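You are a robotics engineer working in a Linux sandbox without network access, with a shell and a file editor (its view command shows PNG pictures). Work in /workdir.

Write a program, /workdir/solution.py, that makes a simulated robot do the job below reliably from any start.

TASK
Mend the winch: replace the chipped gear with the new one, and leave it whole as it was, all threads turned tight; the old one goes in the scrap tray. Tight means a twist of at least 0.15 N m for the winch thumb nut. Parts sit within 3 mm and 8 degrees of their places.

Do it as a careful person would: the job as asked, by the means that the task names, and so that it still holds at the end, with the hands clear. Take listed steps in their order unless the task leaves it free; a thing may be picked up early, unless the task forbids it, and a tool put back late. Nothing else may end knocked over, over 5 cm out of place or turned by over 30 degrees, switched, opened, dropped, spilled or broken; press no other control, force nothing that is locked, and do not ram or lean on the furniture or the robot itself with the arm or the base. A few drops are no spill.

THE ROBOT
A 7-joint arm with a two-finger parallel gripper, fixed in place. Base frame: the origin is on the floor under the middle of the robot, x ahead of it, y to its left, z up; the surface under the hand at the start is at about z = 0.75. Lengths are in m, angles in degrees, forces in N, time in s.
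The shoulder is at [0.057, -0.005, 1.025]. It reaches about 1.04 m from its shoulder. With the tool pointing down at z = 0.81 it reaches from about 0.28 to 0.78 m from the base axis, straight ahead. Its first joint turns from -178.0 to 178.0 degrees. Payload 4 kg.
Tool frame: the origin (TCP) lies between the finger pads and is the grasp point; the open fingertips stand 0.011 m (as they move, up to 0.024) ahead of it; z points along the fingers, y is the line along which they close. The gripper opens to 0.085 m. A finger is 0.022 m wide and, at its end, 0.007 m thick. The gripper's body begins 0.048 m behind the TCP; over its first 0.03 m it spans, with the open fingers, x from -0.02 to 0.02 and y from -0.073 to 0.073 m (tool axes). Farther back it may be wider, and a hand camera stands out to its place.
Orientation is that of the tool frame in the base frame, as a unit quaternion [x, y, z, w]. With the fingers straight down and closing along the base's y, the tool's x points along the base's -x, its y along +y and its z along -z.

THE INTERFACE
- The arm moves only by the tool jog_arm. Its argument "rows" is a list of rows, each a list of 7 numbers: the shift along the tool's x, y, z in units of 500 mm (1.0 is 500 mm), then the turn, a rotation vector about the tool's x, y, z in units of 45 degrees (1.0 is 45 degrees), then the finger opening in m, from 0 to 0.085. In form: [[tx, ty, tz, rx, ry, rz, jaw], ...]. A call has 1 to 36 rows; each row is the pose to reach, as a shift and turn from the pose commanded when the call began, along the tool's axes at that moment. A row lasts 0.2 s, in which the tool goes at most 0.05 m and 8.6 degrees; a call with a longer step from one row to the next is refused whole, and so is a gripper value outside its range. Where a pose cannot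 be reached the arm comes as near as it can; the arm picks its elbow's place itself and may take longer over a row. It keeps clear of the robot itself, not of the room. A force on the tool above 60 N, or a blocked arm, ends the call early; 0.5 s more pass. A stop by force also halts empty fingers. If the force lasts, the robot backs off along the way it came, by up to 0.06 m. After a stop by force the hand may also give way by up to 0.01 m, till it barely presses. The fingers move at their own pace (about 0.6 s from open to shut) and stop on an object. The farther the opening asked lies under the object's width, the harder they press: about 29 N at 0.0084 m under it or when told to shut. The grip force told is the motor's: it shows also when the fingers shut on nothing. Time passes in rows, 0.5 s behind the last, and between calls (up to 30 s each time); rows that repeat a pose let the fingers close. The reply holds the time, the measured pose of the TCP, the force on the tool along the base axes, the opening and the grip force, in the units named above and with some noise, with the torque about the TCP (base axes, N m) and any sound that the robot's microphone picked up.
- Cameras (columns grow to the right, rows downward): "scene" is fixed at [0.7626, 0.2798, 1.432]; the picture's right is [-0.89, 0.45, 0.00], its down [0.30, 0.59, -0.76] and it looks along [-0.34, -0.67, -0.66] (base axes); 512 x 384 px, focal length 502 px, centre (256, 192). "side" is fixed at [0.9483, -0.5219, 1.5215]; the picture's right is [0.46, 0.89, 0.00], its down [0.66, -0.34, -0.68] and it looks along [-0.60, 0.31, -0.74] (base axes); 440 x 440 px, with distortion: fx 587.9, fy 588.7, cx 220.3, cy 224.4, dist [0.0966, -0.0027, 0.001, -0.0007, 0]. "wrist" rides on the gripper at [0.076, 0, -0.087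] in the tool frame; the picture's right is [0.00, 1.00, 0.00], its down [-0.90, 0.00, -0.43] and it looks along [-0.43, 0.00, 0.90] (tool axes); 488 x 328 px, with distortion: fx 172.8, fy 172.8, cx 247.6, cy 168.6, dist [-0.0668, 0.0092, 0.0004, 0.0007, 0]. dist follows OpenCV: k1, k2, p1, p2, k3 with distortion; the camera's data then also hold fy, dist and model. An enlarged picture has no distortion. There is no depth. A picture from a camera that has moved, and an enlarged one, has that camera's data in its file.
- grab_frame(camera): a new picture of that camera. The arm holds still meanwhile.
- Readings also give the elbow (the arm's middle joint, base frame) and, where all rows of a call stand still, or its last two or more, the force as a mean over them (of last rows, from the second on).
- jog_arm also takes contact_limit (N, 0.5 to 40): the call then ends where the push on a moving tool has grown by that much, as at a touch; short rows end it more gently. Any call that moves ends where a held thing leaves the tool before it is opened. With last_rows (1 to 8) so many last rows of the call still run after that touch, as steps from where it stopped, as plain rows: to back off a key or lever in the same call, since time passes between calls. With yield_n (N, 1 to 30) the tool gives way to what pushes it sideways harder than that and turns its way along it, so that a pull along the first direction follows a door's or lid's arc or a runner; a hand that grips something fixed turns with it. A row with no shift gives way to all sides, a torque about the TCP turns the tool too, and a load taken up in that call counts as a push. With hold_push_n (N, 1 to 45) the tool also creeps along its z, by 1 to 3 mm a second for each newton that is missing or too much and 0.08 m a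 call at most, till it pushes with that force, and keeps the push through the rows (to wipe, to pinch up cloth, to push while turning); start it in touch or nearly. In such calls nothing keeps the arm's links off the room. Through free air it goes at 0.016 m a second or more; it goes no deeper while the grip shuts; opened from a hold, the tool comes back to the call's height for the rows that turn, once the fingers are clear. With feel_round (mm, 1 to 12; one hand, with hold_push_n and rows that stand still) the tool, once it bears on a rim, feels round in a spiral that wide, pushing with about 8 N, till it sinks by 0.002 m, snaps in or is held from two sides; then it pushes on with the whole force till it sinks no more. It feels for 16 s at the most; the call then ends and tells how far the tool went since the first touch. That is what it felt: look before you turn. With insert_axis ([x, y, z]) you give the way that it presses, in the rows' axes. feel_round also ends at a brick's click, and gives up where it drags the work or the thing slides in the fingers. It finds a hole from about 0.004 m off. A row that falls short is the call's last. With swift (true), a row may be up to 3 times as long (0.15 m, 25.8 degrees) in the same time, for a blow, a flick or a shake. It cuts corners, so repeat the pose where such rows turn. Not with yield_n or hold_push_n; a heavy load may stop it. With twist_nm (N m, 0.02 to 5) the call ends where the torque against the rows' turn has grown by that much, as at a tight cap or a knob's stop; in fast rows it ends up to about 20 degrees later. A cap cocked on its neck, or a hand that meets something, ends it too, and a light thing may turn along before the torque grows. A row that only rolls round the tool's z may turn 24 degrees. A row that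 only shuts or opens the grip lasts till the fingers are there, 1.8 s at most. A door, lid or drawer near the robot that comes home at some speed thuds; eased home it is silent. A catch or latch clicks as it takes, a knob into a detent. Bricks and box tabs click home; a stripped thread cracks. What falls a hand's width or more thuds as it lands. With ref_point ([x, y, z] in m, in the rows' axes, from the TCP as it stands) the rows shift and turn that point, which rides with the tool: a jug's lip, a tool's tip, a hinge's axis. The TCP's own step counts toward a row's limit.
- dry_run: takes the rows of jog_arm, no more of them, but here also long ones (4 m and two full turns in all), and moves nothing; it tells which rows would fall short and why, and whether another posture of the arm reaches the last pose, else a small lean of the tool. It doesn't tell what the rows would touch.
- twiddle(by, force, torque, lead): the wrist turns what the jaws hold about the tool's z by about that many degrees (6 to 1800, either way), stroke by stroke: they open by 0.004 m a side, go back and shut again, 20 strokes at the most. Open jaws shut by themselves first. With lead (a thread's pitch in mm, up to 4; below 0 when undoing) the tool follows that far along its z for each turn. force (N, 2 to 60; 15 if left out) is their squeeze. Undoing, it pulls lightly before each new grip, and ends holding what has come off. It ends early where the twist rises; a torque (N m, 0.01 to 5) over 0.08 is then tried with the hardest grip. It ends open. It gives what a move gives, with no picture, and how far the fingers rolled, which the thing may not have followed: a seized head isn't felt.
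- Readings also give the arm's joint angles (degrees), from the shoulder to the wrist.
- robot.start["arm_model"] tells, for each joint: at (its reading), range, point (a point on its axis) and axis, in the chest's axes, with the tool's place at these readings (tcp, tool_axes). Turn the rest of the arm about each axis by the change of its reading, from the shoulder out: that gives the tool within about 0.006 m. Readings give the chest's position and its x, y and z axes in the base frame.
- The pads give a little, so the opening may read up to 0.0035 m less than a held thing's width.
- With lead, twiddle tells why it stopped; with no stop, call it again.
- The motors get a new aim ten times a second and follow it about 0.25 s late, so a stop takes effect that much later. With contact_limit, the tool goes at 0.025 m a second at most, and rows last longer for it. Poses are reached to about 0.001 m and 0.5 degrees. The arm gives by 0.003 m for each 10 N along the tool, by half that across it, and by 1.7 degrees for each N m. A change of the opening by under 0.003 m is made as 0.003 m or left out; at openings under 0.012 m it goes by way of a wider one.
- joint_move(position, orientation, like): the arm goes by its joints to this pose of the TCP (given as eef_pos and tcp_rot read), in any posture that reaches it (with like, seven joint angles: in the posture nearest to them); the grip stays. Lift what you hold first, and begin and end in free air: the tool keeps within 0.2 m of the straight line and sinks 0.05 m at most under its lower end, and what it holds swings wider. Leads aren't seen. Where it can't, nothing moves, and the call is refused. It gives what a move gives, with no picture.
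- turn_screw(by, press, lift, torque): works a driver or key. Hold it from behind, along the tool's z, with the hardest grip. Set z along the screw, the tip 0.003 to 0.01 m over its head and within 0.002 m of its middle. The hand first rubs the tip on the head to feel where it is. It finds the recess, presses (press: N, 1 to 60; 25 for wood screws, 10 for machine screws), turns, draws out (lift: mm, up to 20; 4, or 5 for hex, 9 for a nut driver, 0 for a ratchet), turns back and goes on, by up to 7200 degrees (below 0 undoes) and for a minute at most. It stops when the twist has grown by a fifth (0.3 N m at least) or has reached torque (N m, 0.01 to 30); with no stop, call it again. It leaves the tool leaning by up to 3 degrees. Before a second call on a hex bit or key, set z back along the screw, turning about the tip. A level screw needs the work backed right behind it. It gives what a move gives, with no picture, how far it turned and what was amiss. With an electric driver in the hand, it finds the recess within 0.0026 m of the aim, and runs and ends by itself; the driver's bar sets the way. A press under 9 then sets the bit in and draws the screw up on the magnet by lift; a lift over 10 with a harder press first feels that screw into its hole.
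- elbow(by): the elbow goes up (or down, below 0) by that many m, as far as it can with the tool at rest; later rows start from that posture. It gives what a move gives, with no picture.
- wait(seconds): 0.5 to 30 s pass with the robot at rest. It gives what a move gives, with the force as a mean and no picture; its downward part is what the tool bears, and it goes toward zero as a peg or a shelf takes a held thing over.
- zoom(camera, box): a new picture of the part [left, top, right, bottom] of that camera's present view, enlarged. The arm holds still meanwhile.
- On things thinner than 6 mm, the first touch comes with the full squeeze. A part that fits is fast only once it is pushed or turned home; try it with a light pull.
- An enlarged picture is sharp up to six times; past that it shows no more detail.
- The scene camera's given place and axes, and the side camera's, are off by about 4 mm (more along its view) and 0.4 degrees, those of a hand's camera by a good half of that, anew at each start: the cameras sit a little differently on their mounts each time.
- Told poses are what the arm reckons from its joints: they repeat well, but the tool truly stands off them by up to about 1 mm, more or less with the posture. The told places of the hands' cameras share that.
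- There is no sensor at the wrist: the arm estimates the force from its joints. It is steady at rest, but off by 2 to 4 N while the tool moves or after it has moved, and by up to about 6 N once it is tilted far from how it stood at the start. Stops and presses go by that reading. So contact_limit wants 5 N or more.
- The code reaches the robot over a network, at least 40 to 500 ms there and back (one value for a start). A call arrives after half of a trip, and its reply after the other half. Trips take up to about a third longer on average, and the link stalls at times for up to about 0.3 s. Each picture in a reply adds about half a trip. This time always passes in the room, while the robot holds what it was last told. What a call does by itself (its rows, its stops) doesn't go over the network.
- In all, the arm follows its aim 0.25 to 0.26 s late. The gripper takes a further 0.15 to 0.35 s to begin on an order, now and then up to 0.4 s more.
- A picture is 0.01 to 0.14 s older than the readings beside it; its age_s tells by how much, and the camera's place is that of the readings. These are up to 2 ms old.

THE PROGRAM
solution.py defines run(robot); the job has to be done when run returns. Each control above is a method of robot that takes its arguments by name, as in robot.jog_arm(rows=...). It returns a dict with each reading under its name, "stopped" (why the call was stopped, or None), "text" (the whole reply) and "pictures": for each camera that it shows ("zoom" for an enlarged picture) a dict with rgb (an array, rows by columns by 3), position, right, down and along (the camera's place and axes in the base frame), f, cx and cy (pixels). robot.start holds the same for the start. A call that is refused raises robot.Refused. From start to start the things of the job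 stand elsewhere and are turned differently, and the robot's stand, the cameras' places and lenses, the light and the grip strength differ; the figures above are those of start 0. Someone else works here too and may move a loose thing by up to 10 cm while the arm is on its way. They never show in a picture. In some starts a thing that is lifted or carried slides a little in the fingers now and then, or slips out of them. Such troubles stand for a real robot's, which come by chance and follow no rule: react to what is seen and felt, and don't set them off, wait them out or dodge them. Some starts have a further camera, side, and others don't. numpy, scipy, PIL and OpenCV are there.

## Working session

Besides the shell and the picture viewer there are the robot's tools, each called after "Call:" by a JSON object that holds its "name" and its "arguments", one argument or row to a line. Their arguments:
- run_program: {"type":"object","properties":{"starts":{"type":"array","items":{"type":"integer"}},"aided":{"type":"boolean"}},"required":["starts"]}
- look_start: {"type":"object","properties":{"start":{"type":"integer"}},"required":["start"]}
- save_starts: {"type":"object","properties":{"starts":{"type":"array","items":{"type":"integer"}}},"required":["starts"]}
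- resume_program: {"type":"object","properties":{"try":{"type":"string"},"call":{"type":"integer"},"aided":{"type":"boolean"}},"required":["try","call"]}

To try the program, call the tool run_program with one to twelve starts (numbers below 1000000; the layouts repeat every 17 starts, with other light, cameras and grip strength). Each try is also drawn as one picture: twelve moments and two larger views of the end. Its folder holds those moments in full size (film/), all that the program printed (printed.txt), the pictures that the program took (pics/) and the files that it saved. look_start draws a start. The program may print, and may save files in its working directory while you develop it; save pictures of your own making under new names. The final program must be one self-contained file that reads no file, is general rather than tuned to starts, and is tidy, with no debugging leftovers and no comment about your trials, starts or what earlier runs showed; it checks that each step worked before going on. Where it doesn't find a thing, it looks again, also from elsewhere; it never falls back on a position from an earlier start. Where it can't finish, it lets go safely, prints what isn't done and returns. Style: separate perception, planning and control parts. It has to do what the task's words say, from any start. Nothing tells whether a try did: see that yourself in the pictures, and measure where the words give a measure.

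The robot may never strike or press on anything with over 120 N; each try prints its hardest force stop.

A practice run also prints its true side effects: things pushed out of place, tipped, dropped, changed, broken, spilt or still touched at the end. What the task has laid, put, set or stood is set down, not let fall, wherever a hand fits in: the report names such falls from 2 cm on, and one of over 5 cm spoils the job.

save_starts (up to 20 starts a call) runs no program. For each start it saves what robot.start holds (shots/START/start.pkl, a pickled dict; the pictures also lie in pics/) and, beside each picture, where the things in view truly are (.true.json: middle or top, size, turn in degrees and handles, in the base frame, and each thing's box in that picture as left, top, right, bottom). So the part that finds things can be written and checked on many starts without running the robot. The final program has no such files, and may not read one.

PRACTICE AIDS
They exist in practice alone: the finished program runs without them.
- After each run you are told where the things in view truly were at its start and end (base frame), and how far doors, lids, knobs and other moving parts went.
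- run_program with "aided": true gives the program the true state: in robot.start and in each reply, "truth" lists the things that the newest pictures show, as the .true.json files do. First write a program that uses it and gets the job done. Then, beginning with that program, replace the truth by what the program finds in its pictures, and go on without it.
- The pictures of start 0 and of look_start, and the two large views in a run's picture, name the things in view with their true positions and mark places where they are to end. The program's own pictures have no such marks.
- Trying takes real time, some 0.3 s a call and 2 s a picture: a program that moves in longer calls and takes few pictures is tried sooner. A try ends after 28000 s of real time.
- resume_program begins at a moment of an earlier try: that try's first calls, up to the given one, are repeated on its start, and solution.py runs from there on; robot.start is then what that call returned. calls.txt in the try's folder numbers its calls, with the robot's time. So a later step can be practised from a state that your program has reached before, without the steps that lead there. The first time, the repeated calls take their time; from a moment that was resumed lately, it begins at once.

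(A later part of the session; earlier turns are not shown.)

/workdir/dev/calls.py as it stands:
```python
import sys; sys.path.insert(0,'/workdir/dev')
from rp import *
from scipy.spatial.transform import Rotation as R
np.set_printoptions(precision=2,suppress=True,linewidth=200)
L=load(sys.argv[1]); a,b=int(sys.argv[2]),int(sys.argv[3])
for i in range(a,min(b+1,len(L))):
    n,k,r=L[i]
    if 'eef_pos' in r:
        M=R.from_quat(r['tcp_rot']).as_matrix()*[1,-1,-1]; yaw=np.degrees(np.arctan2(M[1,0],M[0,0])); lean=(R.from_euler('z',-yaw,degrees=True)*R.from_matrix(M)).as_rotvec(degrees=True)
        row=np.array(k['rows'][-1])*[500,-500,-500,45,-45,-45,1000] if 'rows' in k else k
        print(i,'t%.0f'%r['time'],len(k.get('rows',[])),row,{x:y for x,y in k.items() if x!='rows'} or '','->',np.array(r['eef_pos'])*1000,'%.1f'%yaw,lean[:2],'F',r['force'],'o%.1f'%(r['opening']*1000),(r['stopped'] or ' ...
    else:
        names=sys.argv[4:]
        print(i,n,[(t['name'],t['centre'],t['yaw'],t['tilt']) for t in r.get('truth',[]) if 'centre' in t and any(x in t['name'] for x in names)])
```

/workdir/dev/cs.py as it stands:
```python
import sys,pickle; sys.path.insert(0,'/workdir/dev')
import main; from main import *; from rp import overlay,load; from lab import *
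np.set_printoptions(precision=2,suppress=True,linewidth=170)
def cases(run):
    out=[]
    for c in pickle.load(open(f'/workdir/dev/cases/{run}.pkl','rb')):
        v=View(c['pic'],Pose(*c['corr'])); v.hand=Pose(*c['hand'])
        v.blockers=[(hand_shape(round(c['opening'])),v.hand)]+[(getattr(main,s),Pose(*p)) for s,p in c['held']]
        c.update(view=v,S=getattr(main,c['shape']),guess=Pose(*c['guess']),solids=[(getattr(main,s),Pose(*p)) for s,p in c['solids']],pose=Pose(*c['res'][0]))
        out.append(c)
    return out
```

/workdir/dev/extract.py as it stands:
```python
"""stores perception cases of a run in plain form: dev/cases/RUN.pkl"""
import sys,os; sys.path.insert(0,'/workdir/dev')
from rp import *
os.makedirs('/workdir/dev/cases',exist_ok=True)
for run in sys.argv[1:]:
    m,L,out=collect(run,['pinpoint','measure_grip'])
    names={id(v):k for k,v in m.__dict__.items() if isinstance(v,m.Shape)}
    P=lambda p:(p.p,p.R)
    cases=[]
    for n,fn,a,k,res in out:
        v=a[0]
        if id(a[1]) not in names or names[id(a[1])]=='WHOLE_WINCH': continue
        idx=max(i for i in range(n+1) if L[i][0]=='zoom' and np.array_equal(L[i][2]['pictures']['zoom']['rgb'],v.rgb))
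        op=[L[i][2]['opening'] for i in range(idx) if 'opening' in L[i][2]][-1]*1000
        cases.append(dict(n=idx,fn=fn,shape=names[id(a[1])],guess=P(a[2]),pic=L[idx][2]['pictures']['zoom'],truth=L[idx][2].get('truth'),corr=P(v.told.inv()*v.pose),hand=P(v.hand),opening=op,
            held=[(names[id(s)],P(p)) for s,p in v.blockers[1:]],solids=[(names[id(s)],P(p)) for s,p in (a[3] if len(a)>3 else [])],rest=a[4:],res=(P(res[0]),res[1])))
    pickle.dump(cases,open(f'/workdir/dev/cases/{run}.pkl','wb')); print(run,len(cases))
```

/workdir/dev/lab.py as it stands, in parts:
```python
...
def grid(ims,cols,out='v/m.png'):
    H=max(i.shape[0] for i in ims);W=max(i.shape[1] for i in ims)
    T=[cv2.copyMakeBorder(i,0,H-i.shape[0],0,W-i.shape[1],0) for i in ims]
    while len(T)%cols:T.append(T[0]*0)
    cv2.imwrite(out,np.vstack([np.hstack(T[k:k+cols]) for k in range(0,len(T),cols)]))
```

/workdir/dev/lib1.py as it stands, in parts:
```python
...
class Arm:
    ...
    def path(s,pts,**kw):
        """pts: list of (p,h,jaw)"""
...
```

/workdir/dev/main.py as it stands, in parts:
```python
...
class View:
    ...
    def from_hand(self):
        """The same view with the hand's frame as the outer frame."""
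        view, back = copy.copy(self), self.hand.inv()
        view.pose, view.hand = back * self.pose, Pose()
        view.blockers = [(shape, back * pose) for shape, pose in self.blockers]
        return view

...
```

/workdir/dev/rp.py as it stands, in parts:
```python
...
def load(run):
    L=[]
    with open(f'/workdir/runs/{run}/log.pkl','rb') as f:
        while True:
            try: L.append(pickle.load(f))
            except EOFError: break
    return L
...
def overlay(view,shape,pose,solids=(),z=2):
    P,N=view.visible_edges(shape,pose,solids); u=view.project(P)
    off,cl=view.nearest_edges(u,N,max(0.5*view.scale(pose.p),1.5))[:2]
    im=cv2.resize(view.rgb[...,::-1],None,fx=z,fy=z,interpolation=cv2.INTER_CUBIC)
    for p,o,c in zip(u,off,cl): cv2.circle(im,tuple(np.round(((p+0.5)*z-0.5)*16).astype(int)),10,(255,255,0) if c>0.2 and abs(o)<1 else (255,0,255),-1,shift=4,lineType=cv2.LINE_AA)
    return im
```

```bash
cd /workdir; python3 dev/calls.py 019_start1 138 160 drum; python3 - <<'E'
import sys; sys.path.insert(0,'/workdir/dev')
from rp import *
L=load('019_start1')
for i in (154,155): print(L[i][2]['text'].split('chest axes')[1]); print(L[i][2].keys())
E
python3 dev/calls.py 019_start11 243 256 bar; cat runs/019_start1/full.txt
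```

```text
138 t372 1 [ 0.  0.  0.  0.  0.  0. 34.]  -> [  67.4 -544.2  775.2] 0.5 [0.12 0.23] F [0.6, -1.3, -1.5] o34.1 
139 t374 5 [ -0.46   0.23 114.5   -0.    -0.     0.    34.  ]  -> [  67.6 -544.   890. ] 0.5 [0.   0.11] F [0.7, 0.3, -1.0] o34.1 
140 t376 6 [ 198.71 -103.32    0.1    -0.     -0.11   -0.16   37.8 ]  -> [ 267.5 -646.6  888.5] 0.0 [0.11 0.23] F [0.2, 1.3, -0.3] o38.1 
141 zoom [('drum gear', [0.268, -0.645, 0.8], -180.0, 0)]
142 t377 1 [-0.42  0.9  -0.   -0.12 -0.23  0.3  37.8 ]  -> [ 267.  -645.5  888.6] 0.5 [0.   0.23] F [0.2, -0.6, -0.7] o38.1 
143 t380 12 [  0.22  -0.   -56.17   0.     0.    -0.    37.8 ] {'contact_limit': 9} -> [ 266.9 -645.4  832.5] 0.5 [0.   0.23] F [-1.7, 0.2, -0.8] o38.1 
144 t381 1 [ 0.19 -0.3  -3.07 -0.   -0.23 -0.16 37.8 ]  -> [ 266.8 -645.1  829.2] 0.5 [ 0.11 -0.34] F [-0.4, -0.5, -1.2] o38.1 
145 t382 1 [ 0.28 -0.6   0.23  0.    0.    0.   37.8 ]  -> [ 267.1 -646.3  829.4] 0.5 [ 0.11 -0.34] F [-0.1, -0.8, 0.1] o38.1 
146 t383 1 [-0.01  0.6   0.03  0.    0.    0.   37.8 ]  -> [ 267.1 -646.4  829.6] 0.5 [-0.   -0.34] F [-0.2, -0.6, 0.1] o38.1 
147 t384 1 [-0.01  0.7  -0.17  0.   -0.    0.   37.8 ]  -> [ 266.9 -645.3  829.5] 0.5 [-0.   -0.34] F [-0.1, -0.6, -1.2] o38.1 
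148 t385 1 [0. 0. 0. 0. 0. 0. 0.]  -> [ 267.9 -645.3  829.9] 0.5 [-0.   -0.34] F [0.2, -0.7, -1.1] o23.6 
149 t388 8 [ 0.24 -0.   39.57  0.   -0.    0.    0.  ] {'contact_limit': 16} -> [ 267.5 -645.1  869. ] 0.5 [-0.   -0.34] F [0.1, -0.4, -1.4] o23.6 
150 t389 2 [ 0.25 -0.   40.91 -0.   -0.   -0.    0.  ]  -> [ 267.4 -645.2  909.8] 0.3 [ 0.11 -0.34] F [-1.0, 0.8, -1.5] o23.6 
151 t391 8 [219.29 128.32  -1.5   -0.28   0.25 -60.04   0.  ]  -> [ 485.6 -515.9  909.3] -59.7 [-0.4  -0.23] F [-1.0, 0.9, 0.0] o23.6 
152 zoom [('drum gear', [0.486, -0.515, 0.88], 120.0, 0)]
153 t394 1 [-1.42  0.05  0.34  0.41 -0.09  0.04  0.  ]  -> [ 485.7 -514.7  910.4] -59.6 [ 0.33 -0.34] F [-0.9, 0.6, -1.2] o23.2 
154 t394 22 [  -0.65   -0.62 -109.      0.     -0.     -0.      0.  ] {'contact_limit': 9} -> [ 485.7 -514.5  908.1] -59.6 [ 0.17 -0.3 ] F [-0.4, 0.7, 0.1] o0.0 stopped in row 1: the held thing left th
155 t397 8 [   2.44 -254.98  -17.65    0.      0.36   59.89   85.  ]  -> [ 266.7 -645.7  889. ] 0.2 [ 0.11 -0.34] F [-0.2, 0.1, 0.2] o85.3 
156 zoom [('drum gear', [1.282, 0.792, 0.028], 12.0, 95)]
157 t400 8 [ 15.01 -17.17  70.35   0.08   0.37  60.07  85.  ]  -> [ 280.9 -660.6  955.3] 56.8 [-0.19  0.36] F [0.5, -0.8, -0.4] o85.3 
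158 zoom [('drum gear', [1.579, 0.808, 0.014], 101.0, 0)]
159 t403 11 [ 17.    19.49   4.27   0.43  -0.15 -86.52  85.  ]  -> [ 273.3 -635.5  959. ] -29.9 [-0.28  0.16] F [-0.9, 0.7, -1.3] o85.3 
160 zoom [('drum gear', [1.579, 0.808, 0.014], 101.0, 0)]
: [[1.0, 0.0, 0.0], [0.0, 1.0, 0.0], [0.0, 0.0, 1.0]]
heard: thud
stopped in row 1: the held thing left the tool; the commanded pose is now the measured one
dict_keys(['stopped', 'text', 'time', 'eef_pos', 'tcp_rot', 'force', 'torque', 'opening', 'grasp_force', 'joint angles', 'elbow', "joints allow a turn about the tool's z of", 'chest position', 'chest axes', 'heard', 'stopped in row 1', 'truth', 'pictures'])
: [[1.0, -0.0001, 0.0], [0.0001, 1.0, 0.0], [0.0, 0.0, 1.0]]
heard: thud, thud
dict_keys(['stopped', 'text', 'time', 'eef_pos', 'tcp_rot', 'force', 'torque', 'opening', 'grasp_force', 'joint angles', 'elbow', "joints allow a turn about the tool's z of", 'chest position', 'chest axes', 'heard', 'truth', 'pictures'])
243 t572 1 [-0.58 -0.61 -3.56  0.03 -0.11  0.16 34.  ]  -> [ 321.9 -438.6  775.3] -30.0 [ 0.39 -0.13] F [0.2, -0.9, 1.2] o34.4 
244 t573 1 [-0.31  0.71  0.44 -0.   -0.   -0.   34.  ]  -> [ 321.4 -437.7  775.8] -30.1 [ 0.39 -0.13] F [0.7, -0.1, -0.3] o34.4 
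245 t574 1 [ 0.57  0.18 -0.06  0.   -0.   -0.   34.  ]  -> [ 322.7 -437.1  775.2] -30.0 [ 0.39 -0.13] F [0.5, -1.4, -0.5] o34.4 
246 t575 1 [-0.25 -0.99  0.55 -0.   -0.    0.   34.  ]  -> [ 322.3 -438.6  776.6] -30.1 [ 0.39 -0.13] F [-0.4, 0.0, -0.6] o34.4 
247 t576 1 [-0.66  0.5  -0.86  0.    0.    0.   34.  ]  -> [ 321.8 -437.6  775.5] -30.0 [ 0.39 -0.13] F [-0.9, -0.7, -0.9] o34.4 
248 t578 1 [0. 0. 0. 0. 0. 0. 0.]  -> [ 321.8 -437.5  775.3] -30.1 [ 0.39 -0.13] F [-1.1, -0.5, -0.9] o20.0 
249 t580 5 [  0.27   0.79 116.11   0.    -0.    -0.     0.  ]  -> [ 321.  -436.8  892.7] -30.1 [ 0.23 -0.41] F [3.2, -1.8, -1.8] o0.0 stopped in row 5: the held thing left th
250 t582 5 [ -57.85 -157.92   -1.75   -0.12    0.46   29.94   85.  ]  -> [ 191.7 -544.3  889.4] -0.2 [ 0.12 -0.34] F [0.9, -0.6, -1.1] o84.8 
251 zoom [('bridge bar', [0.313, -0.458, 0.755], 132.0, 0)]
252 t585 8 [ -9.57 -17.36  71.02   0.08   0.37  60.04  85.  ]  -> [ 182.1 -561.8  960.9] 59.7 [0.01 0.26] F [1.7, -0.9, -2.1] o84.8 
253 zoom [('bridge bar', [0.313, -0.458, 0.755], 132.0, 0)]
254 t589 12 [ 19.78  20.44  -0.5    0.19  -0.21 -89.94  85.  ]  -> [ 174.5 -534.6  960.5] -30.3 [-0.17  0.19] F [0.3, -1.3, -0.3] o84.8 
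255 zoom [('bridge bar', [0.313, -0.458, 0.755], 132.0, 0)]
256 t593 12 [ 19.8   20.13  -0.05   0.28  -0.02 -89.92  85.  ]  -> [ 202.  -526.8  960. ] -120.3 [-0.1   0.06] F [0.3, -0.9, -2.3] o84.8 
   calib [ 0.74  0.61 -7.09] [-0.2  -0.17 -0.26] [ 291.04 -645.62  749.79] 0.3031980195724664 [-0.01  0.06 -0.  ] 0.9126891734575088
   touch -0.3904763931177513
Done: find the winch
   found scrap tray [(0.96, 74.0, -649.0)]
   found new gear [(0.85, 397.0, -547.0)]
Done: look over the bench
   locate thumb nut [ 363.16 -645.76  825.32] -0.46 0.88
   pull 2.8999999999999773 [2.5, 2.1, -0.5]
   grip thumb nut [ -0.12   0.   -27.3 ] -> [ -0.18   0.42 -27.07] [ 2.23  0.18 -0.  ] -91.75 0.94
   gap 0.17996463197380308
Done: take off the thumb nut
   locate thumb nut [ 219.25 -645.78  825.48] 1.52 0.98
   pull 2.2999999999999545 [2.9, 0.5, -2.5]
   grip thumb nut [ -0.15  -0.   -27.3 ] -> [  0.46   0.44 -26.59] [ 1.6  -0.34 -0.  ] -78.79 0.9
   gap 0.6425436986627346
Done: take off the thumb nut
   locate bridge bar [ 291.35 -645.84  815.41] 0.25 1.0
   grip bridge bar [  0.15  -0.   -25.59] -> [  1.17   0.39 -25.23] [-0.02 -0.24  0.  ] 0.06 0.99
   gap 0.44564365407143214
Done: take off the bridge bar
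   locate drum gear [ 267.04 -645.71  785.43] -6.62 0.94
   grip drum gear [ -1.13  -0.   -44.47] -> [ -0.08   0.38 -44.23] [-0.05  0.31  0.  ] -7.07 0.93
   ! call 154 jog_arm stopped in row 1: the held thing left the tool; the commanded pose is now the measured one None
Trouble while trying to take off the drum gear: the part has slipped out of the fingers
   ! call 155 jog_arm None None
   on pin? [ 0.08  0.13 -2.55] 0.08
   found scrap tray [(0.96, 74.0, -650.0)]
   found new gear [(0.86, 398.0, -546.0)]
   found drum gear [(0.46, 442.0, -772.0), (0.45, 420.0, -750.0)]
   found bridge bar [(0.74, 65.0, -544.0), (0.52, 256.0, -1068.0), (0.31, 172.0, -306.0)]
   found thumb nut [(0.89, 210.0, -544.0), (0.88, 289.0, -542.0)]
Trouble while trying to take off the drum gear: cannot see the drum gear
   found scrap tray [(0.95, 74.0, -650.0)]
   found new gear [(0.85, 398.0, -546.0), (0.48, -29.0, -882.0)]
   found drum gear [(0.47, 443.0, -773.0), (0.46, 421.0, -750.0)]
   found bridge bar [(0.72, 66.0, -545.0), (0.37, 238.0, -1055.0), (0.34, 180.0, -300.0)]
   found thumb nut [(0.89, 210.0, -544.0), (0.87, 289.0, -542.0)]
Trouble while trying to take off the drum gear: cannot see the drum gear
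Not done: take off the drum gear; put the chipped gear in the scrap tray; fit the new gear; fit the drum gear; fit the bridge bar; screw the thumb nut on tight; screw the thumb nut on tight
```

```bash
cd /workdir; for s in 0 2 5 8 9 10 11; do echo == $s; grep -h "calib\|touch\|grip\|twiddle\|gap after\|settled" runs/019_start$s/full.txt | cut -c1-150 | awk '/grip/{print $2,$3,$0} !/grip/{print}' | sed 's/^\([a-z]* [a-z]*\) .*grip [a-z]* [a-z]* /\1 /' | grep -v settled; done | head -170
```

```text
== 0
   calib [ 2.05 -0.25  1.62] [-0.3  -0.17  0.18] [ 592.53 -320.91  749.38] 44.70299658642044 [-0.06  0.07  0.  ] 0.9061887749222082
   touch 0.3175668551838271
thumb nut [  0.    0.  -27.3] -> [ -0.59   0.31 -27.63] [ 1.74 -0.08  0.  ] -85.86 0.97
thumb nut [ -0.09   0.   -27.3 ] -> [ -0.11   0.31 -27.26] [ 1.55 -0.69 -0.  ] -71.88 0.92
bridge bar [ -0.36  -0.   -26.19] -> [ -0.65   0.2  -25.56] [-0.   0.2  0. ] 0.29 0.99
drum gear [ -0.5    0.   -44.47] -> [ -1.29   0.3  -44.34] [ 0.03  0.21 -0.  ] -7.06 0.86
chipped gear [ -0.51  -0.   -44.82] -> [ -0.82   0.13 -44.58] [-0.43 -0.36 -0.  ] 0.03 0.92
new gear [  0.25   0.   -44.6 ] -> [ -0.77   0.28 -44.41] [ 0.22 -0.29  0.  ] -51.57 0.94
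   gap after feeling -0.2253864044631655
drum gear [ -0.04   0.   -44.14] -> [  0.17   0.15 -43.73] [ 0.33  0.3  -0.  ] -157.5 0.88
   gap after feeling -0.4115857849644726
bridge bar [ -0.44   0.   -26.27] -> [ -0.03   0.19 -25.81] [ 0.01 -0.1   0.  ] -0.14 0.99
thumb nut [ -0.29   0.   -27.12] -> [  0.27   0.27 -25.48] [ 1.61 -0.54  0.  ] -90.45 0.92
   twiddle ; fingers rolled: 0.0; strokes: 2; stopped: the twist at the wrist rose to the torque asked for
thumb nut [ -0.16  -0.   -27.42] -> [  0.1    0.36 -26.3 ] [1.01 0.74 0.  ] -100.86 0.92
   gap after feeling 0.9180353995178621
   twiddle ; fingers rolled: 17.0; strokes: 2; stopped: the twist at the wrist rose to the torque asked for
== 2
   calib [ 1.28 -2.03  3.73] [ 0.01 -0.36  0.3 ] [ 191.67 -645.72  744.63] -0.5009838994426428 [-0.04 -0.01  0.  ] 0.8830309254821408
   touch 5.071727141916199
thumb nut [  0.01  -0.   -27.3 ] -> [ -0.18   0.55 -28.45] [ 1.79  0.02 -0.  ] -83.65 0.95
thumb nut [ -0.23  -0.   -27.3 ] -> [ -0.03   0.57 -27.02] [ 1.28 -0.01  0.  ] -71.52 0.96
bridge bar [ -0.09  -0.   -26.4 ] -> [  0.92   0.38 -26.51] [-0.01  0.36  0.  ] -0.03 0.98
drum gear [  0.43  -0.   -44.2 ] -> [ -0.15   0.35 -44.63] [-0.36 -0.16 -0.  ] -6.86 0.91
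chipped gear [ -0.37  -0.   -44.6 ] -> [ -1.22   0.26 -44.83] [-0.62  0.06 -0.  ] 0.05 0.88
new gear [  0.6   0.  -44.8] -> [  0.2    0.57 -45.17] [-0.02  0.25 -0.  ] -71.32 0.95
   gap after feeling -0.6231073227431807
drum gear [  0.44  -0.   -43.9 ] -> [ -0.12   0.49 -44.5 ] [-0.15  0.25  0.  ] -22.06 0.85
   gap after feeling -0.9708954941412458
bridge bar [  0.43   0.   -26.35] -> [ -0.32   0.46 -26.52] [-0.02  0.18  0.  ] -0.38 0.97
thumb nut [ -0.27   0.   -27.56] -> [  0.63   0.49 -26.4 ] [1.61 2.06 0.  ] -160.9 0.95
   gap after feeling 0.6961099797225643
   twiddle ; fingers rolled: 17.0; strokes: 2; stopped: the twist at the wrist rose to the torque asked for
thumb nut [  0.58  -0.   -28.09] -> [  0.8    0.58 -28.14] [ 1.91 -0.28 -0.  ] -71.04 0.93
   twiddle ; fingers rolled: 0.0; strokes: 2; stopped: the twist at the wrist rose to the torque asked for
== 5
   calib [-1.92 -2.78  1.67] [0.15 0.1  0.08] [ 242.55 -594.98  748.83] 0.18682077026585509 [ 0.1  -0.08  0.  ] 0.8887087434858135
   touch 0.6707850458499252
thumb nut [ -0.12   0.   -27.3 ] -> [ -0.1    0.34 -27.43] [ 1.32 -0.28  0.  ] -88.89 0.95
thumb nut [  0.12  -0.   -27.3 ] -> [  1.06   0.36 -27.42] [ 1.19 -0.4   0.  ] -76.01 0.96
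bridge bar [ -1.01  -0.   -25.7 ] -> [ -1.09   0.3  -25.19] [-0.03 -0.01 -0.  ] 0.26 0.98
drum gear [ -0.68  -0.   -44.03] -> [ -0.54   0.2  -43.92] [-0.37  0.45 -0.  ] -6.64 0.9
chipped gear [ -0.2   -0.   -43.88] -> [ -0.31   0.26 -43.86] [-0.23  0.08 -0.  ] 0.29 0.89
new gear [ -0.31   0.   -43.9 ] -> [ -0.51   0.35 -43.85] [ 0.01  0.23 -0.  ] 16.56 0.94
   gap after feeling -0.06705314365558479
drum gear [ -0.16  -0.   -43.57] -> [  0.17   0.53 -41.7 ] [-0.3   0.05 -0.  ] 169.64 0.87
bridge bar [ -0.18   0.   -25.69] -> [ -0.2    0.35 -25.38] [-0.04  0.13  0.  ] 0.18 0.99
thumb nut [ -0.12  -0.   -27.88] -> [  1.05   0.35 -27.07] [2.03 0.61 0.  ] -121.49 0.93
   twiddle ; fingers rolled: 1.0; strokes: 2; stopped: the twist at the wrist rose to the torque asked for
thumb nut [  0.42  -0.   -26.58] -> [  1.28   0.4  -26.08] [ 2.19 -0.72 -0.  ] -76.23 0.94
   twiddle ; fingers rolled: 2.0; strokes: 2; stopped: the twist at the wrist rose to the torque asked for
== 8
   calib [-1.6  -1.39  2.8 ] [ 0.17  0.04 -0.22] [ 341.99 -544.01  747.06] 0.14281079361115434 [0.08 0.   0.  ] 0.9297105729474306
   touch 2.6422439045343253
thumb nut [  0.04   0.   -27.3 ] -> [ -0.47  -1.07 -26.87] [ 1.35 -0.22  0.  ] -99.74 0.92
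thumb nut [ -0.12   0.   -27.3 ] -> [ -0.89  -0.96 -27.17] [0.99 0.01 0.  ] -86.3 0.97
bridge bar [  0.42   0.   -26.69] -> [ -0.23  -1.06 -26.07] [ 0.05 -0.03 -0.  ] 0.2 0.98
drum gear [ -0.24   0.   -44.2 ] -> [ -0.71  -1.14 -44.13] [-0.42  0.34 -0.  ] -6.86 0.9
chipped gear [  0.18   0.   -44.8 ] -> [ -0.38  -1.14 -44.72] [-0.46  0.01 -0.  ] 0.01 0.9
new gear [ -0.19  -0.   -45.4 ] -> [ -1.51  -0.81 -45.26] [-0.44  0.12 -0.  ] -137.57 0.95
drum gear [  0.05   0.   -43.39] -> [  0.54  -0.55 -43.47] [0.73 0.51 0.  ] -22.24 0.87
   gap after feeling -0.43633569628775604
bridge bar [  0.13  -0.   -25.77] -> [  0.49  -0.96 -25.42] [ 0.04  0.56 -0.  ] 0.32 0.99
thumb nut [  0.65   0.   -27.05] -> [  1.15  -1.01 -26.22] [ 0.88  0.86 -0.  ] -129.92 0.91
   twiddle ; fingers rolled: 1.0; strokes: 2; stopped: the twist at the wrist rose to the torque asked for
thumb nut [  0.07   0.   -26.53] -> [ -0.71  -0.92 -25.95] [1.07 0.84 0.  ] -87.75 0.91
   twiddle ; fingers rolled: 2.0; strokes: 2; stopped: the twist at the wrist rose to the torque asked for
== 9
   calib [-3.17  3.25 -3.83] [-0.19  0.01  0.13] [ 291.16 -594.16  751.02] -0.08242065697996918 [ 0.05  0.04 -0.  ] 0.9234883720930233
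   touch -2.222402920300283
thumb nut [ -0.08   0.   -27.3 ] -> [  0.31   0.02 -26.93] [ 0.65 -0.1   0.  ] -93.0 0.97
thumb nut [ -0.26  -0.   -27.3 ] -> [  0.3    0.14 -26.34] [ 1.63 -0.34  0.  ] -80.91 0.94
bridge bar [  0.43  -0.   -26.49] -> [  1.11  -0.01 -25.84] [ 0.01 -0.21  0.  ] -0.3 0.96
drum gear [ -0.02   0.   -44.28] -> [  0.15  -0.04 -44.31] [-0.27  0.27  0.  ] -6.65 0.89
chipped gear [  0.11   0.   -44.91] -> [  0.6    0.21 -45.04] [0.27 0.22 0.  ] -0.38 0.89
new gear [ -0.29  -0.   -44.  ] -> [  0.     0.08 -43.68] [ 0.09 -0.09  0.  ] -85.34 0.95
drum gear [ -0.14   0.   -44.27] -> [  0.19   0.06 -44.51] [-0.01  0.09 -0.  ] -127.03 0.83
bridge bar [  0.1    0.   -26.23] -> [  0.9    0.05 -25.75] [-0.03  0.11 -0.  ] -0.09 0.99
thumb nut [ -0.6    0.   -27.89] -> [  0.45   0.18 -27.07] [1.82 0.19 0.  ] -61.09 0.91
   twiddle ; fingers rolled: 1.0; strokes: 2; stopped: the twist at the wrist rose to the torque asked for
thumb nut [ -0.02   0.   -27.65] -> [  1.71   0.08 -26.62] [ 1.61 -0.19 -0.  ] -84.05 0.9
   twiddle ; fingers rolled: 1.0; strokes: 2; stopped: the twist at the wrist rose to the torque asked for
== 10
   calib [-2.14 -0.58  1.11] [-0.26 -0.15 -0.04] [ 291.51 -595.58  748.79] -0.10192078719669212 [0.05 0.03 0.  ] 0.8953001395998139
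   touch 0.7130558834013527
thumb nut [  0.    0.  -27.3] -> [  0.01   0.69 -27.4 ] [ 1.54 -0.23  0.  ] -93.01 0.92
thumb nut [ -0.15  -0.   -27.3 ] -> [  0.25   0.73 -27.62] [ 1.84 -0.27  0.  ] -82.87 0.85
bridge bar [ -0.18   0.   -26.29] -> [ -0.05   0.52 -25.72] [-0.02  0.07  0.  ] -0.13 0.95
drum gear [ -0.09  -0.   -44.29] -> [ -0.37   0.61 -43.17] [0.05 0.16 0.  ] 11.89 0.88
chipped gear [  0.18  -0.   -44.71] -> [  0.     0.5  -44.76] [-0.3  -0.12 -0.  ] -0.36 0.88
new gear [ -1.02   0.   -44.  ] -> [ -1.11   0.57 -44.  ] [-0.21 -0.2   0.  ] -104.44 0.94
   gap after feeling -0.6710072848724167
drum gear [ -0.09  -0.   -43.83] -> [ -0.27   0.57 -44.15] [-0.03  0.22  0.  ] 7.19 0.84
bridge bar [ -0.4   -0.   -26.31] -> [ -0.92   0.64 -25.87] [-0.06  0.22  0.  ] -0.34 0.99
bridge bar [ -0.92   0.64 -25.87] -> [ -1.5   0.6 -24.9] [-0.11  6.04  0.  ] -0.33 0.97
thumb nut [ -0.06   0.   -27.49] -> [  1.38   0.55 -26.68] [ 1.09  1.77 -0.  ] -169.55 0.91
   twiddle ; fingers rolled: 1.0; strokes: 2; stopped: the twist at the wrist rose to the torque asked for
thumb nut [  0.01   0.   -27.17] -> [  0.62   0.58 -26.41] [ 1.43 -0.7  -0.  ] -97.37 0.9
   twiddle ; fingers rolled: 2.0; strokes: 2; stopped: the twist at the wrist rose to the torque asked for
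== 11
   calib [-0.05  1.09 -2.04] [-0.32 -0.18  0.22] [ 191.69 -544.12  748.86] -0.21138957377543396 [ 0.06 -0.01  0.  ] 0.9037904254086009
   touch 0.7390383783451853
thumb nut [ -0.08   0.   -27.3 ] -> [ -1.32  -0.45 -22.71] [ 2.65 -0.32  0.  ] -88.5 0.93
thumb nut [ -0.08  -0.   -27.3 ] -> [ -0.26  -0.41 -23.72] [1.09 0.11 0.  ] -71.76 0.89
bridge bar [ -0.08   0.   -26.  ] -> [  0.98  -0.53 -25.61] [ 0.04 -0.18  0.  ] -0.19 0.98
drum gear [  0.24   0.   -44.4 ] -> [  0.92  -0.36 -43.56] [-0.05 -0.1  -0.  ] 1.01 0.84
chipped gear [  0.84   0.   -45.19] -> [  1.49  -0.5  -44.82] [-0.27 -0.26  0.  ] -0.32 0.89
new gear [  0.09  -0.   -44.4 ] -> [  0.28  -0.31 -44.26] [0.09 0.23 0.  ] -8.32 0.92
drum gear [  0.22   0.   -43.68] -> [  0.34  -0.04 -43.88] [0.84 0.04 0.  ] 23.39 0.88
bridge bar [ -0.32  -0.   -27.  ] -> [  1.38  -0.4  -26.68] [ 0.02  0.28 -0.  ] -0.13 0.99
thumb nut [ -0.06   0.   -26.9 ] -> [  1.93  -0.43 -25.98] [-0.12 -1.43  0.  ] 1.8 0.91
   twiddle ; fingers rolled: 2.0; strokes: 2; stopped: the twist at the wrist rose to the torque asked for
thumb nut [  0.96  -0.   -28.2 ] -> [  1.01  -0.33 -28.4 ] [ 0.77 -0.6   0.  ] -44.79 0.93
   twiddle ; fingers rolled: 0.0; strokes: 2; stopped: the twist at the wrist rose to the torque asked for
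```

```bash
cd /workdir; head -16 runs/019_start11/full.txt | cut -c1-170; echo; grep -A14 "Done: fit the drum" runs/019_start10/full.txt | cut -c1-170; grep -A8 "Done: fit the new" runs/019_start5/full.txt | cut -c1-170; grep -n "zoom" runs/019_start11/calls.txt | sed -n 12,18p
```

```text
   calib [-0.05  1.09 -2.04] [-0.32 -0.18  0.22] [ 191.69 -544.12  748.86] -0.21138957377543396 [ 0.06 -0.01  0.  ] 0.9037904254086009
   touch 0.7390383783451853
Done: find the winch
   found scrap tray [(0.94, 53.0, -488.0)]
   found new gear [(0.85, 336.0, -534.0), (0.39, -130.0, -782.0)]
Done: look over the bench
   locate thumb nut [ 263.1  -544.3   825.62] -1.07 0.85
   pull 3.400000000000091 [2.3, 1.4, -1.7]
   grip thumb nut [ -0.08   0.   -27.3 ] -> [ -1.32  -0.45 -22.71] [ 2.65 -0.32  0.  ] -88.5 0.93
   gap 2.1566317265111365
Done: take off the thumb nut
   locate thumb nut [ 119.54 -544.34  825.59] -0.59 0.92
   pull 4.2000000000000455 [0.5, -0.8, -2.0]
   grip thumb nut [ -0.08  -0.   -27.3 ] -> [ -0.26  -0.41 -23.72] [1.09 0.11 0.  ] -71.76 0.89
   gap 1.1074375001787757
Done: take off the thumb nut

Done: fit the drum gear
   locate bridge bar [ 433.78 -544.09  749.48] -89.8 1.0
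   winch [ 291.67 -595.75  750.08] -0.09 0.98
   grip bridge bar [ -0.4   -0.   -26.31] -> [ -0.92   0.64 -25.87] [-0.06  0.22  0.  ] -0.34 0.99
   settled [-0.38  0.18 26.75] [-0.18  0.56  0.  ] 0.431681680494442
   gap 7.2477952135914165
   winch [ 291.81 -595.49  750.2 ] -0.12 0.97
   grip bridge bar [ -0.92   0.64 -25.87] -> [ -1.5   0.6 -24.9] [-0.11  6.04  0.  ] -0.33 0.97
   settled [ 0.1  -0.1  27.49] [-0.2  -0.27 -0.  ] 0.008848789230317344
   gap -0.3171670635870214
   locate bridge bar [ 292.2  -596.25  816.19] -0.11 0.99
Done: fit the bridge bar
   locate thumb nut [ 265.54 -492.59  749.61] -123.95 0.84
   winch [ 291.39 -595.73  749.46] 0.03 0.88
   grip thumb nut [ -0.06   0.   -27.49] -> [  1.38   0.55 -26.68] [ 1.09  1.77 -0.  ] -169.55 0.91
Done: fit the new gear
   locate drum gear [  87.   -634.77  749.22] -126.22 0.95
   winch [ 242.55 -595.03  749.73] 0.23 0.84
   grip drum gear [ -0.16  -0.   -43.57] -> [  0.17   0.53 -41.7 ] [-0.3   0.05 -0.  ] 169.64 0.87
   settled [-0.31 -0.24 39.3 ] [ 0.03  0.13 -0.  ] -0.3447718013144936
   gap 0.0002856824193031571
   locate drum gear [ 218.39 -595.32  785.7 ] 166.1 0.91
Done: fit the drum gear
   locate bridge bar [ 372.68 -517.28  749.81] -59.92 1.0
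31:31 67.7 s zoom
33:33 71.7 s zoom
36:36 79.9 s zoom
70:70 200.0 s zoom
78:78 216.2 s zoom
116:116 342.0 s zoom
124:124 362.5 s zoom
```

```bash
cd /workdir; python3 dev/calls.py 019_start11 28 66 nut | cut -c1-210
```

```text
28 t63 12 [ 20.61  19.5    0.22  -0.4    0.02 -90.11  85.  ]  -> [ 175.1 -534.8  959.6] -30.3 [0.08 0.14] F [-1.0, -2.6, -0.1] o85.2 
29 zoom [('winch thumb nut', [0.264, -0.545, 0.833], -180.0, 0), ('winch thumb nut', [0.12, -0.545, 0.833], -180.0, 0)]
30 t67 12 [ 19.09  20.09   0.02   0.05  -0.17 -89.94  85.  ]  -> [ 200.9 -527.   960.5] -120.5 [ 0.3  -0.17] F [0.3, -2.0, -1.0] o85.2 
31 zoom [('winch thumb nut', [0.264, -0.545, 0.833], -180.0, 0), ('winch thumb nut', [0.12, -0.545, 0.833], -180.0, 0)]
32 t71 12 [ 19.54  20.83  -1.07  -0.37  -0.1  -89.7   85.  ]  -> [ 209.9 -554.1  958.5] 149.7 [-0.03  0.11] F [-0.5, 0.4, 1.0] o85.2 
33 zoom [('winch thumb nut', [0.264, -0.545, 0.833], -180.0, 0), ('winch thumb nut', [0.12, -0.545, 0.833], -180.0, 0)]
34 t77 18 [-27.65 -23.57 -45.8   -0.17  -0.08 140.04  39.7 ]  -> [ 244.4 -547.7  912.4] -70.0 [-0.13  0.19] F [-0.1, -1.4, -0.3] o39.6 
35 t80 9 [  3.64  19.26 -22.44   0.    -0.24  69.84  39.7 ]  -> [ 264.1 -544.4  890.4] 0.0 [0.   0.23] F [1.2, -0.5, 0.6] o39.6 
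36 zoom [('winch thumb nut', [0.264, -0.545, 0.833], -180.0, 0), ('winch thumb nut', [0.12, -0.545, 0.833], -180.0, 0)]
37 t81 1 [-1.    0.07 -0.    0.   -0.23 -0.21 39.7 ]  -> [ 264.  -544.4  890.7] -0.1 [-0.    0.23] F [0.7, -0.1, 0.6] o39.6 
38 t82 1 [-0.9   0.07 -0.3  -0.   -0.    0.   39.7 ]  -> [ 262.5 -543.9  890. ] -0.1 [-0.    0.23] F [2.4, -0.7, -0.4] o39.6 
39 t84 1 [ 0.6  -0.43  0.4  -0.   -0.    0.   39.7 ]  -> [ 263.5 -544.1  890.4] -0.1 [ 0.23 -0.23] F [1.4, -0.7, -1.1] o39.6 
40 t86 7 [ -0.14  -0.14 -34.48  -0.    -0.     0.    39.7 ] {'contact_limit': 9} -> [ 262.9 -544.4  855.9] -0.2 [ 0.34 -0.23] F [-0.8, -1.4, 1.0] o39.6 
41 t87 1 [ 0.18  0.05 -2.98 -0.34  0.23  0.02 39.7 ]  -> [ 262.9 -544.3  852.9] -0.1 [-0.46 -0.12] F [0.7, 0.6, 0.4] o39.6 
42 t91 11 [   0.     0.     0.    -0.    -0.  -214.1   39.7]  -> [ 263.5 -544.9  853.6] 145.5 [0.66 0.2 ] F [-0.5, -2.2, 0.8] o39.6 
43 t92 1 [ 0.66 -0.25 -0.68 -0.66 -0.2   0.35 39.7 ]  -> [ 263.5 -544.2  852.3] 146.1 [-0.22 -0.07] F [0.9, -0.9, 0.0] o39.6 
44 t98 15 [  0.   0.   0.   0.   0. 300.   0.]  -> [ 264.  -543.5  852.8] 86.1 [-0.24 -0.09] F [2.6, -3.1, 1.9] o26.0 
45 t104 15 [   0.     0.     0.    -0.    -0.  -300.2   39.7]  -> [ 262.9 -544.   852.6] 145.4 [-0.14  0.08] F [0.5, -1.6, -0.2] o39.6 
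46 t106 1 [-0.35  0.16  1.15  0.14 -0.08  0.35 39.7 ]  -> [ 262.9 -544.1  853.2] 146.2 [-0.4   0.12] F [-0.1, -2.9, 0.1] o39.6 
47 t112 15 [  0.   0.   0.   0.   0. 300.   0.]  -> [ 264.1 -543.4  854.2] 86.5 [-0.16 -0.17] F [1.4, 2.0, 0.6] o26.0 
48 t117 15 [   0.      0.      0.     -0.     -0.   -300.59   39.7 ]  -> [ 263.2 -543.9  854.1] 145.3 [-0.11 -0.03] F [0.5, -0.4, -1.3] o39.6 
49 t118 1 [-0.16  0.41  0.49  0.11  0.03  0.49 39.7 ]  -> [ 263.1 -544.4  853.7] 146.0 [-0.08 -0.14] F [-0.3, -1.1, 0.0] o39.6 
50 t124 15 [  0.   0.   0.   0.   0. 300.   0.]  -> [ 264.  -543.6  854.9] 86.4 [-0.32 -0.17] F [0.9, 1.8, 1.7] o26.0 
51 t130 15 [   0.      0.      0.     -0.     -0.   -300.45   39.7 ]  -> [ 262.9 -545.   854. ] 145.4 [0. 0.] F [-0.8, -0.2, -1.0] o39.6 
52 t132 1 [ 0.22 -0.66  1.42  0.    0.    0.35 39.7 ]  -> [ 263.3 -543.8  855.5] 145.7 [-0.03  0.11] F [-1.0, -0.1, -1.4] o39.6 
53 t138 15 [  0.   0.   0.   0.   0. 300.   0.]  -> [ 264.2 -544.   856.4] 86.1 [ 0.01 -0.16] F [1.7, -0.5, 0.4] o25.6 
54 t144 15 [   0.      0.      0.     -0.     -0.   -300.21   39.7 ]  -> [ 264.  -543.7  855.5] 145.6 [-0.08 -0.14] F [0.2, -1.0, 2.1] o39.6 
55 t145 1 [ 0.39  1.03  0.75  0.08  0.14  0.24 39.7 ]  -> [ 262.5 -544.6  856.4] 145.8 [0.04 0.25] F [0.0, -0.1, 0.7] o39.6 
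56 t151 15 [  0.   0.   0.   0.   0. 300.   0.]  -> [ 264.2 -543.3  857.6] 86.3 [-0.4  -0.09] F [2.3, 2.5, 0.7] o25.6 
57 t158 15 [   0.      0.      0.     -0.     -0.   -300.34   39.7 ]  -> [ 261.5 -544.4  855.8] 145.4 [0.11 0.03] F [-1.1, -0.9, 0.0] o39.6 
58 t159 1 [-1.28 -0.96  1.29 -0.11 -0.03  0.35 39.7 ]  -> [ 264.  -544.5  857.3] 146.0 [0.11 0.03] F [-0.4, -1.1, -0.6] o39.6 
59 t164 15 [  0.   0.   0.   0.   0. 300.   0.]  -> [ 264.1 -544.3  858.1] 86.0 [-0.01  0.16] F [2.3, -0.7, 1.4] o25.6 
60 t170 15 [   0.      0.      0.     -0.     -0.   -300.14   39.7 ]  -> [ 264.3 -544.8  857.5] 145.7 [ 0.03 -0.11] F [-0.8, -0.7, 0.3] o39.2 
61 t172 1 [ 1.26  0.29  0.42 -0.03  0.11  0.09 39.7 ]  -> [ 262.4 -544.1  858.4] 146.0 [-0.08 -0.14] F [1.6, -0.5, -0.7] o39.6 
62 t177 15 [  0.   0.   0.   0.   0. 300.   0.]  -> [ 264.2 -542.7  858.2] 86.4 [-0.32 -0.01] F [3.7, 0.8, -1.3] o25.6 
63 t184 15 [   0.      0.      0.     -0.     -0.   -300.48   39.7 ]  -> [ 263.1 -544.4  858.4] 145.4 [-0.07  0.22] F [0.4, -1.9, -1.0] o39.2 
64 t185 1 [ 0.04 -0.06  0.35  0.07 -0.22  0.35 39.7 ]  -> [ 262.6 -543.5  858.1] 145.4 [-0.07  0.22] F [0.1, -1.4, -1.2] o39.2 
65 t191 15 [  0.   0.   0.   0.   0. 300.   0.]  -> [ 263.7 -543.   858.3] 86.1 [-0.32 -0.17] F [4.4, 2.0, 1.6] o25.2 
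66 t193 3 [ 0.01 -0.02  4.   -0.    0.    0.    0.  ]  -> [ 263.5 -543.1  861.7] 86.0 [-0.32 -0.17] F [2.3, 1.4, -1.7] o25.2 
```

```bash
cd /workdir; python3 dev/calls.py 019_start11 66 76 nut | cut -c1-230; python3 dev/extract.py 019_start11 019_start5 019_start10; cat > dev/t7.py <<'E'
from cs import *
ims=[]
for run,idx in [('019_start11',[1,3]),('019_start10',[1])]:
    C=cases(run)
    for i in idx:
        c=C[i]; print(c['shape'],c['fn'],c['pose'].p,[ (t['name'],t['centre']) for t in c['truth'] if 'nut' in t['name']],c['view'].hand.p)
        ims.append(overlay(c['view'].from_hand(),c['S'],c['pose']))
C=cases('019_start5'); c=[c for c in C if c['shape']=='DRUM' and c['fn']=='measure_grip'][1]
ims.append(overlay(c['view'].from_hand(),c['S'],c['pose']))
grid(ims,2)
E
python3 dev/t7.py
```

```text
66 t193 3 [ 0.01 -0.02  4.   -0.    0.    0.    0.  ]  -> [ 263.5 -543.1  861.7] 86.0 [-0.32 -0.17] F [2.3, 1.4, -1.7] o25.2 
67 t194 2 [ 0.02 -0.05  8.2   0.    0.    0.    0.  ] {'contact_limit': 16} -> [ 262.6 -543.7  870.7] 85.5 [-0.16 -0.01] F [0.9, -0.7, -2.0] o25.2 
68 t195 1 [ 0.   -0.06 22.22  0.    0.    0.    0.  ]  -> [ 263.  -543.7  893.2] 85.8 [-0.16 -0.01] F [0.0, -1.0, -1.8] o25.2 
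69 t200 15 [  98.05   78.27   -0.09    0.1     0.17 -116.      0.  ]  -> [ 192.  -439.5  892.8] -30.4 [-0.03  0.11] F [0.5, -1.5, 0.6] o25.2 
70 zoom [('winch thumb nut', [0.19, -0.439, 0.877], -46.0, 1), ('winch thumb nut', [0.12, -0.545, 0.833], -180.0, 0)]
71 t202 1 [ 2.75 -0.08 -2.89  0.24  2.55  1.57  0.  ]  -> [ 193.7 -442.6  890. ] -28.5 [0.13 2.75] F [-1.1, -0.7, -0.2] o25.2 
72 t207 22 [   5.27   -0.25 -109.53   -0.      0.      0.      0.  ] {'contact_limit': 9} -> [ 194.8 -441.5  779.7] -28.5 [0.13 2.75] F [0.0, -1.0, 0.1] o25.2 
73 t209 9 [  0.79  -0.04 -16.34  -0.     0.     0.     0.  ] {'contact_limit': 7.0} -> [ 194.6 -441.7  774.5] -28.5 [0.02 2.72] F [0.5, -1.1, 0.1] o25.2 stopped in row 6: the force on the tool 
74 t211 6 [  0.53  -0.   -11.14   0.     0.     0.     0.  ] {'contact_limit': 7.0} -> [ 194.5 -441.7  774.5] -28.6 [0.02 2.72] F [1.2, -1.3, 1.3] o25.2 stopped in row 3: the force on the tool 
75 t212 1 [ 0.   0.   0.   0.   0.   0.  39.7]  -> [ 194.5 -441.7  774.6] -28.5 [0.02 2.72] F [1.1, -1.1, 1.0] o40.0 
76 t214 5 [ -5.48   0.04 115.17   0.     0.    -0.    39.7 ]  -> [ 193.7 -441.5  889.8] -28.5 [-0.07  2.58] F [1.5, -1.4, -1.7] o40.0 
019_start11 31
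019_start5 29
019_start10 31
NUT measure_grip [ -1.32  -0.45 -22.71] [('winch thumb nut', [0.19, -0.439, 0.877]), ('winch thumb nut', [0.12, -0.545, 0.833])] [ 191.33 -438.78  892.69]
NUT measure_grip [ -0.26  -0.41 -23.72] [('winch thumb nut', [0.192, -0.44, 0.757]), ('winch thumb nut', [0.179, -0.648, 0.876])] [ 177.8  -647.29  892.56]
NUT measure_grip [  0.01   0.69 -27.4 ] [('winch thumb nut', [0.265, -0.493, 0.873]), ('winch thumb nut', [0.22, -0.595, 0.833])] [ 265.16 -494.11  892.6 ]
```

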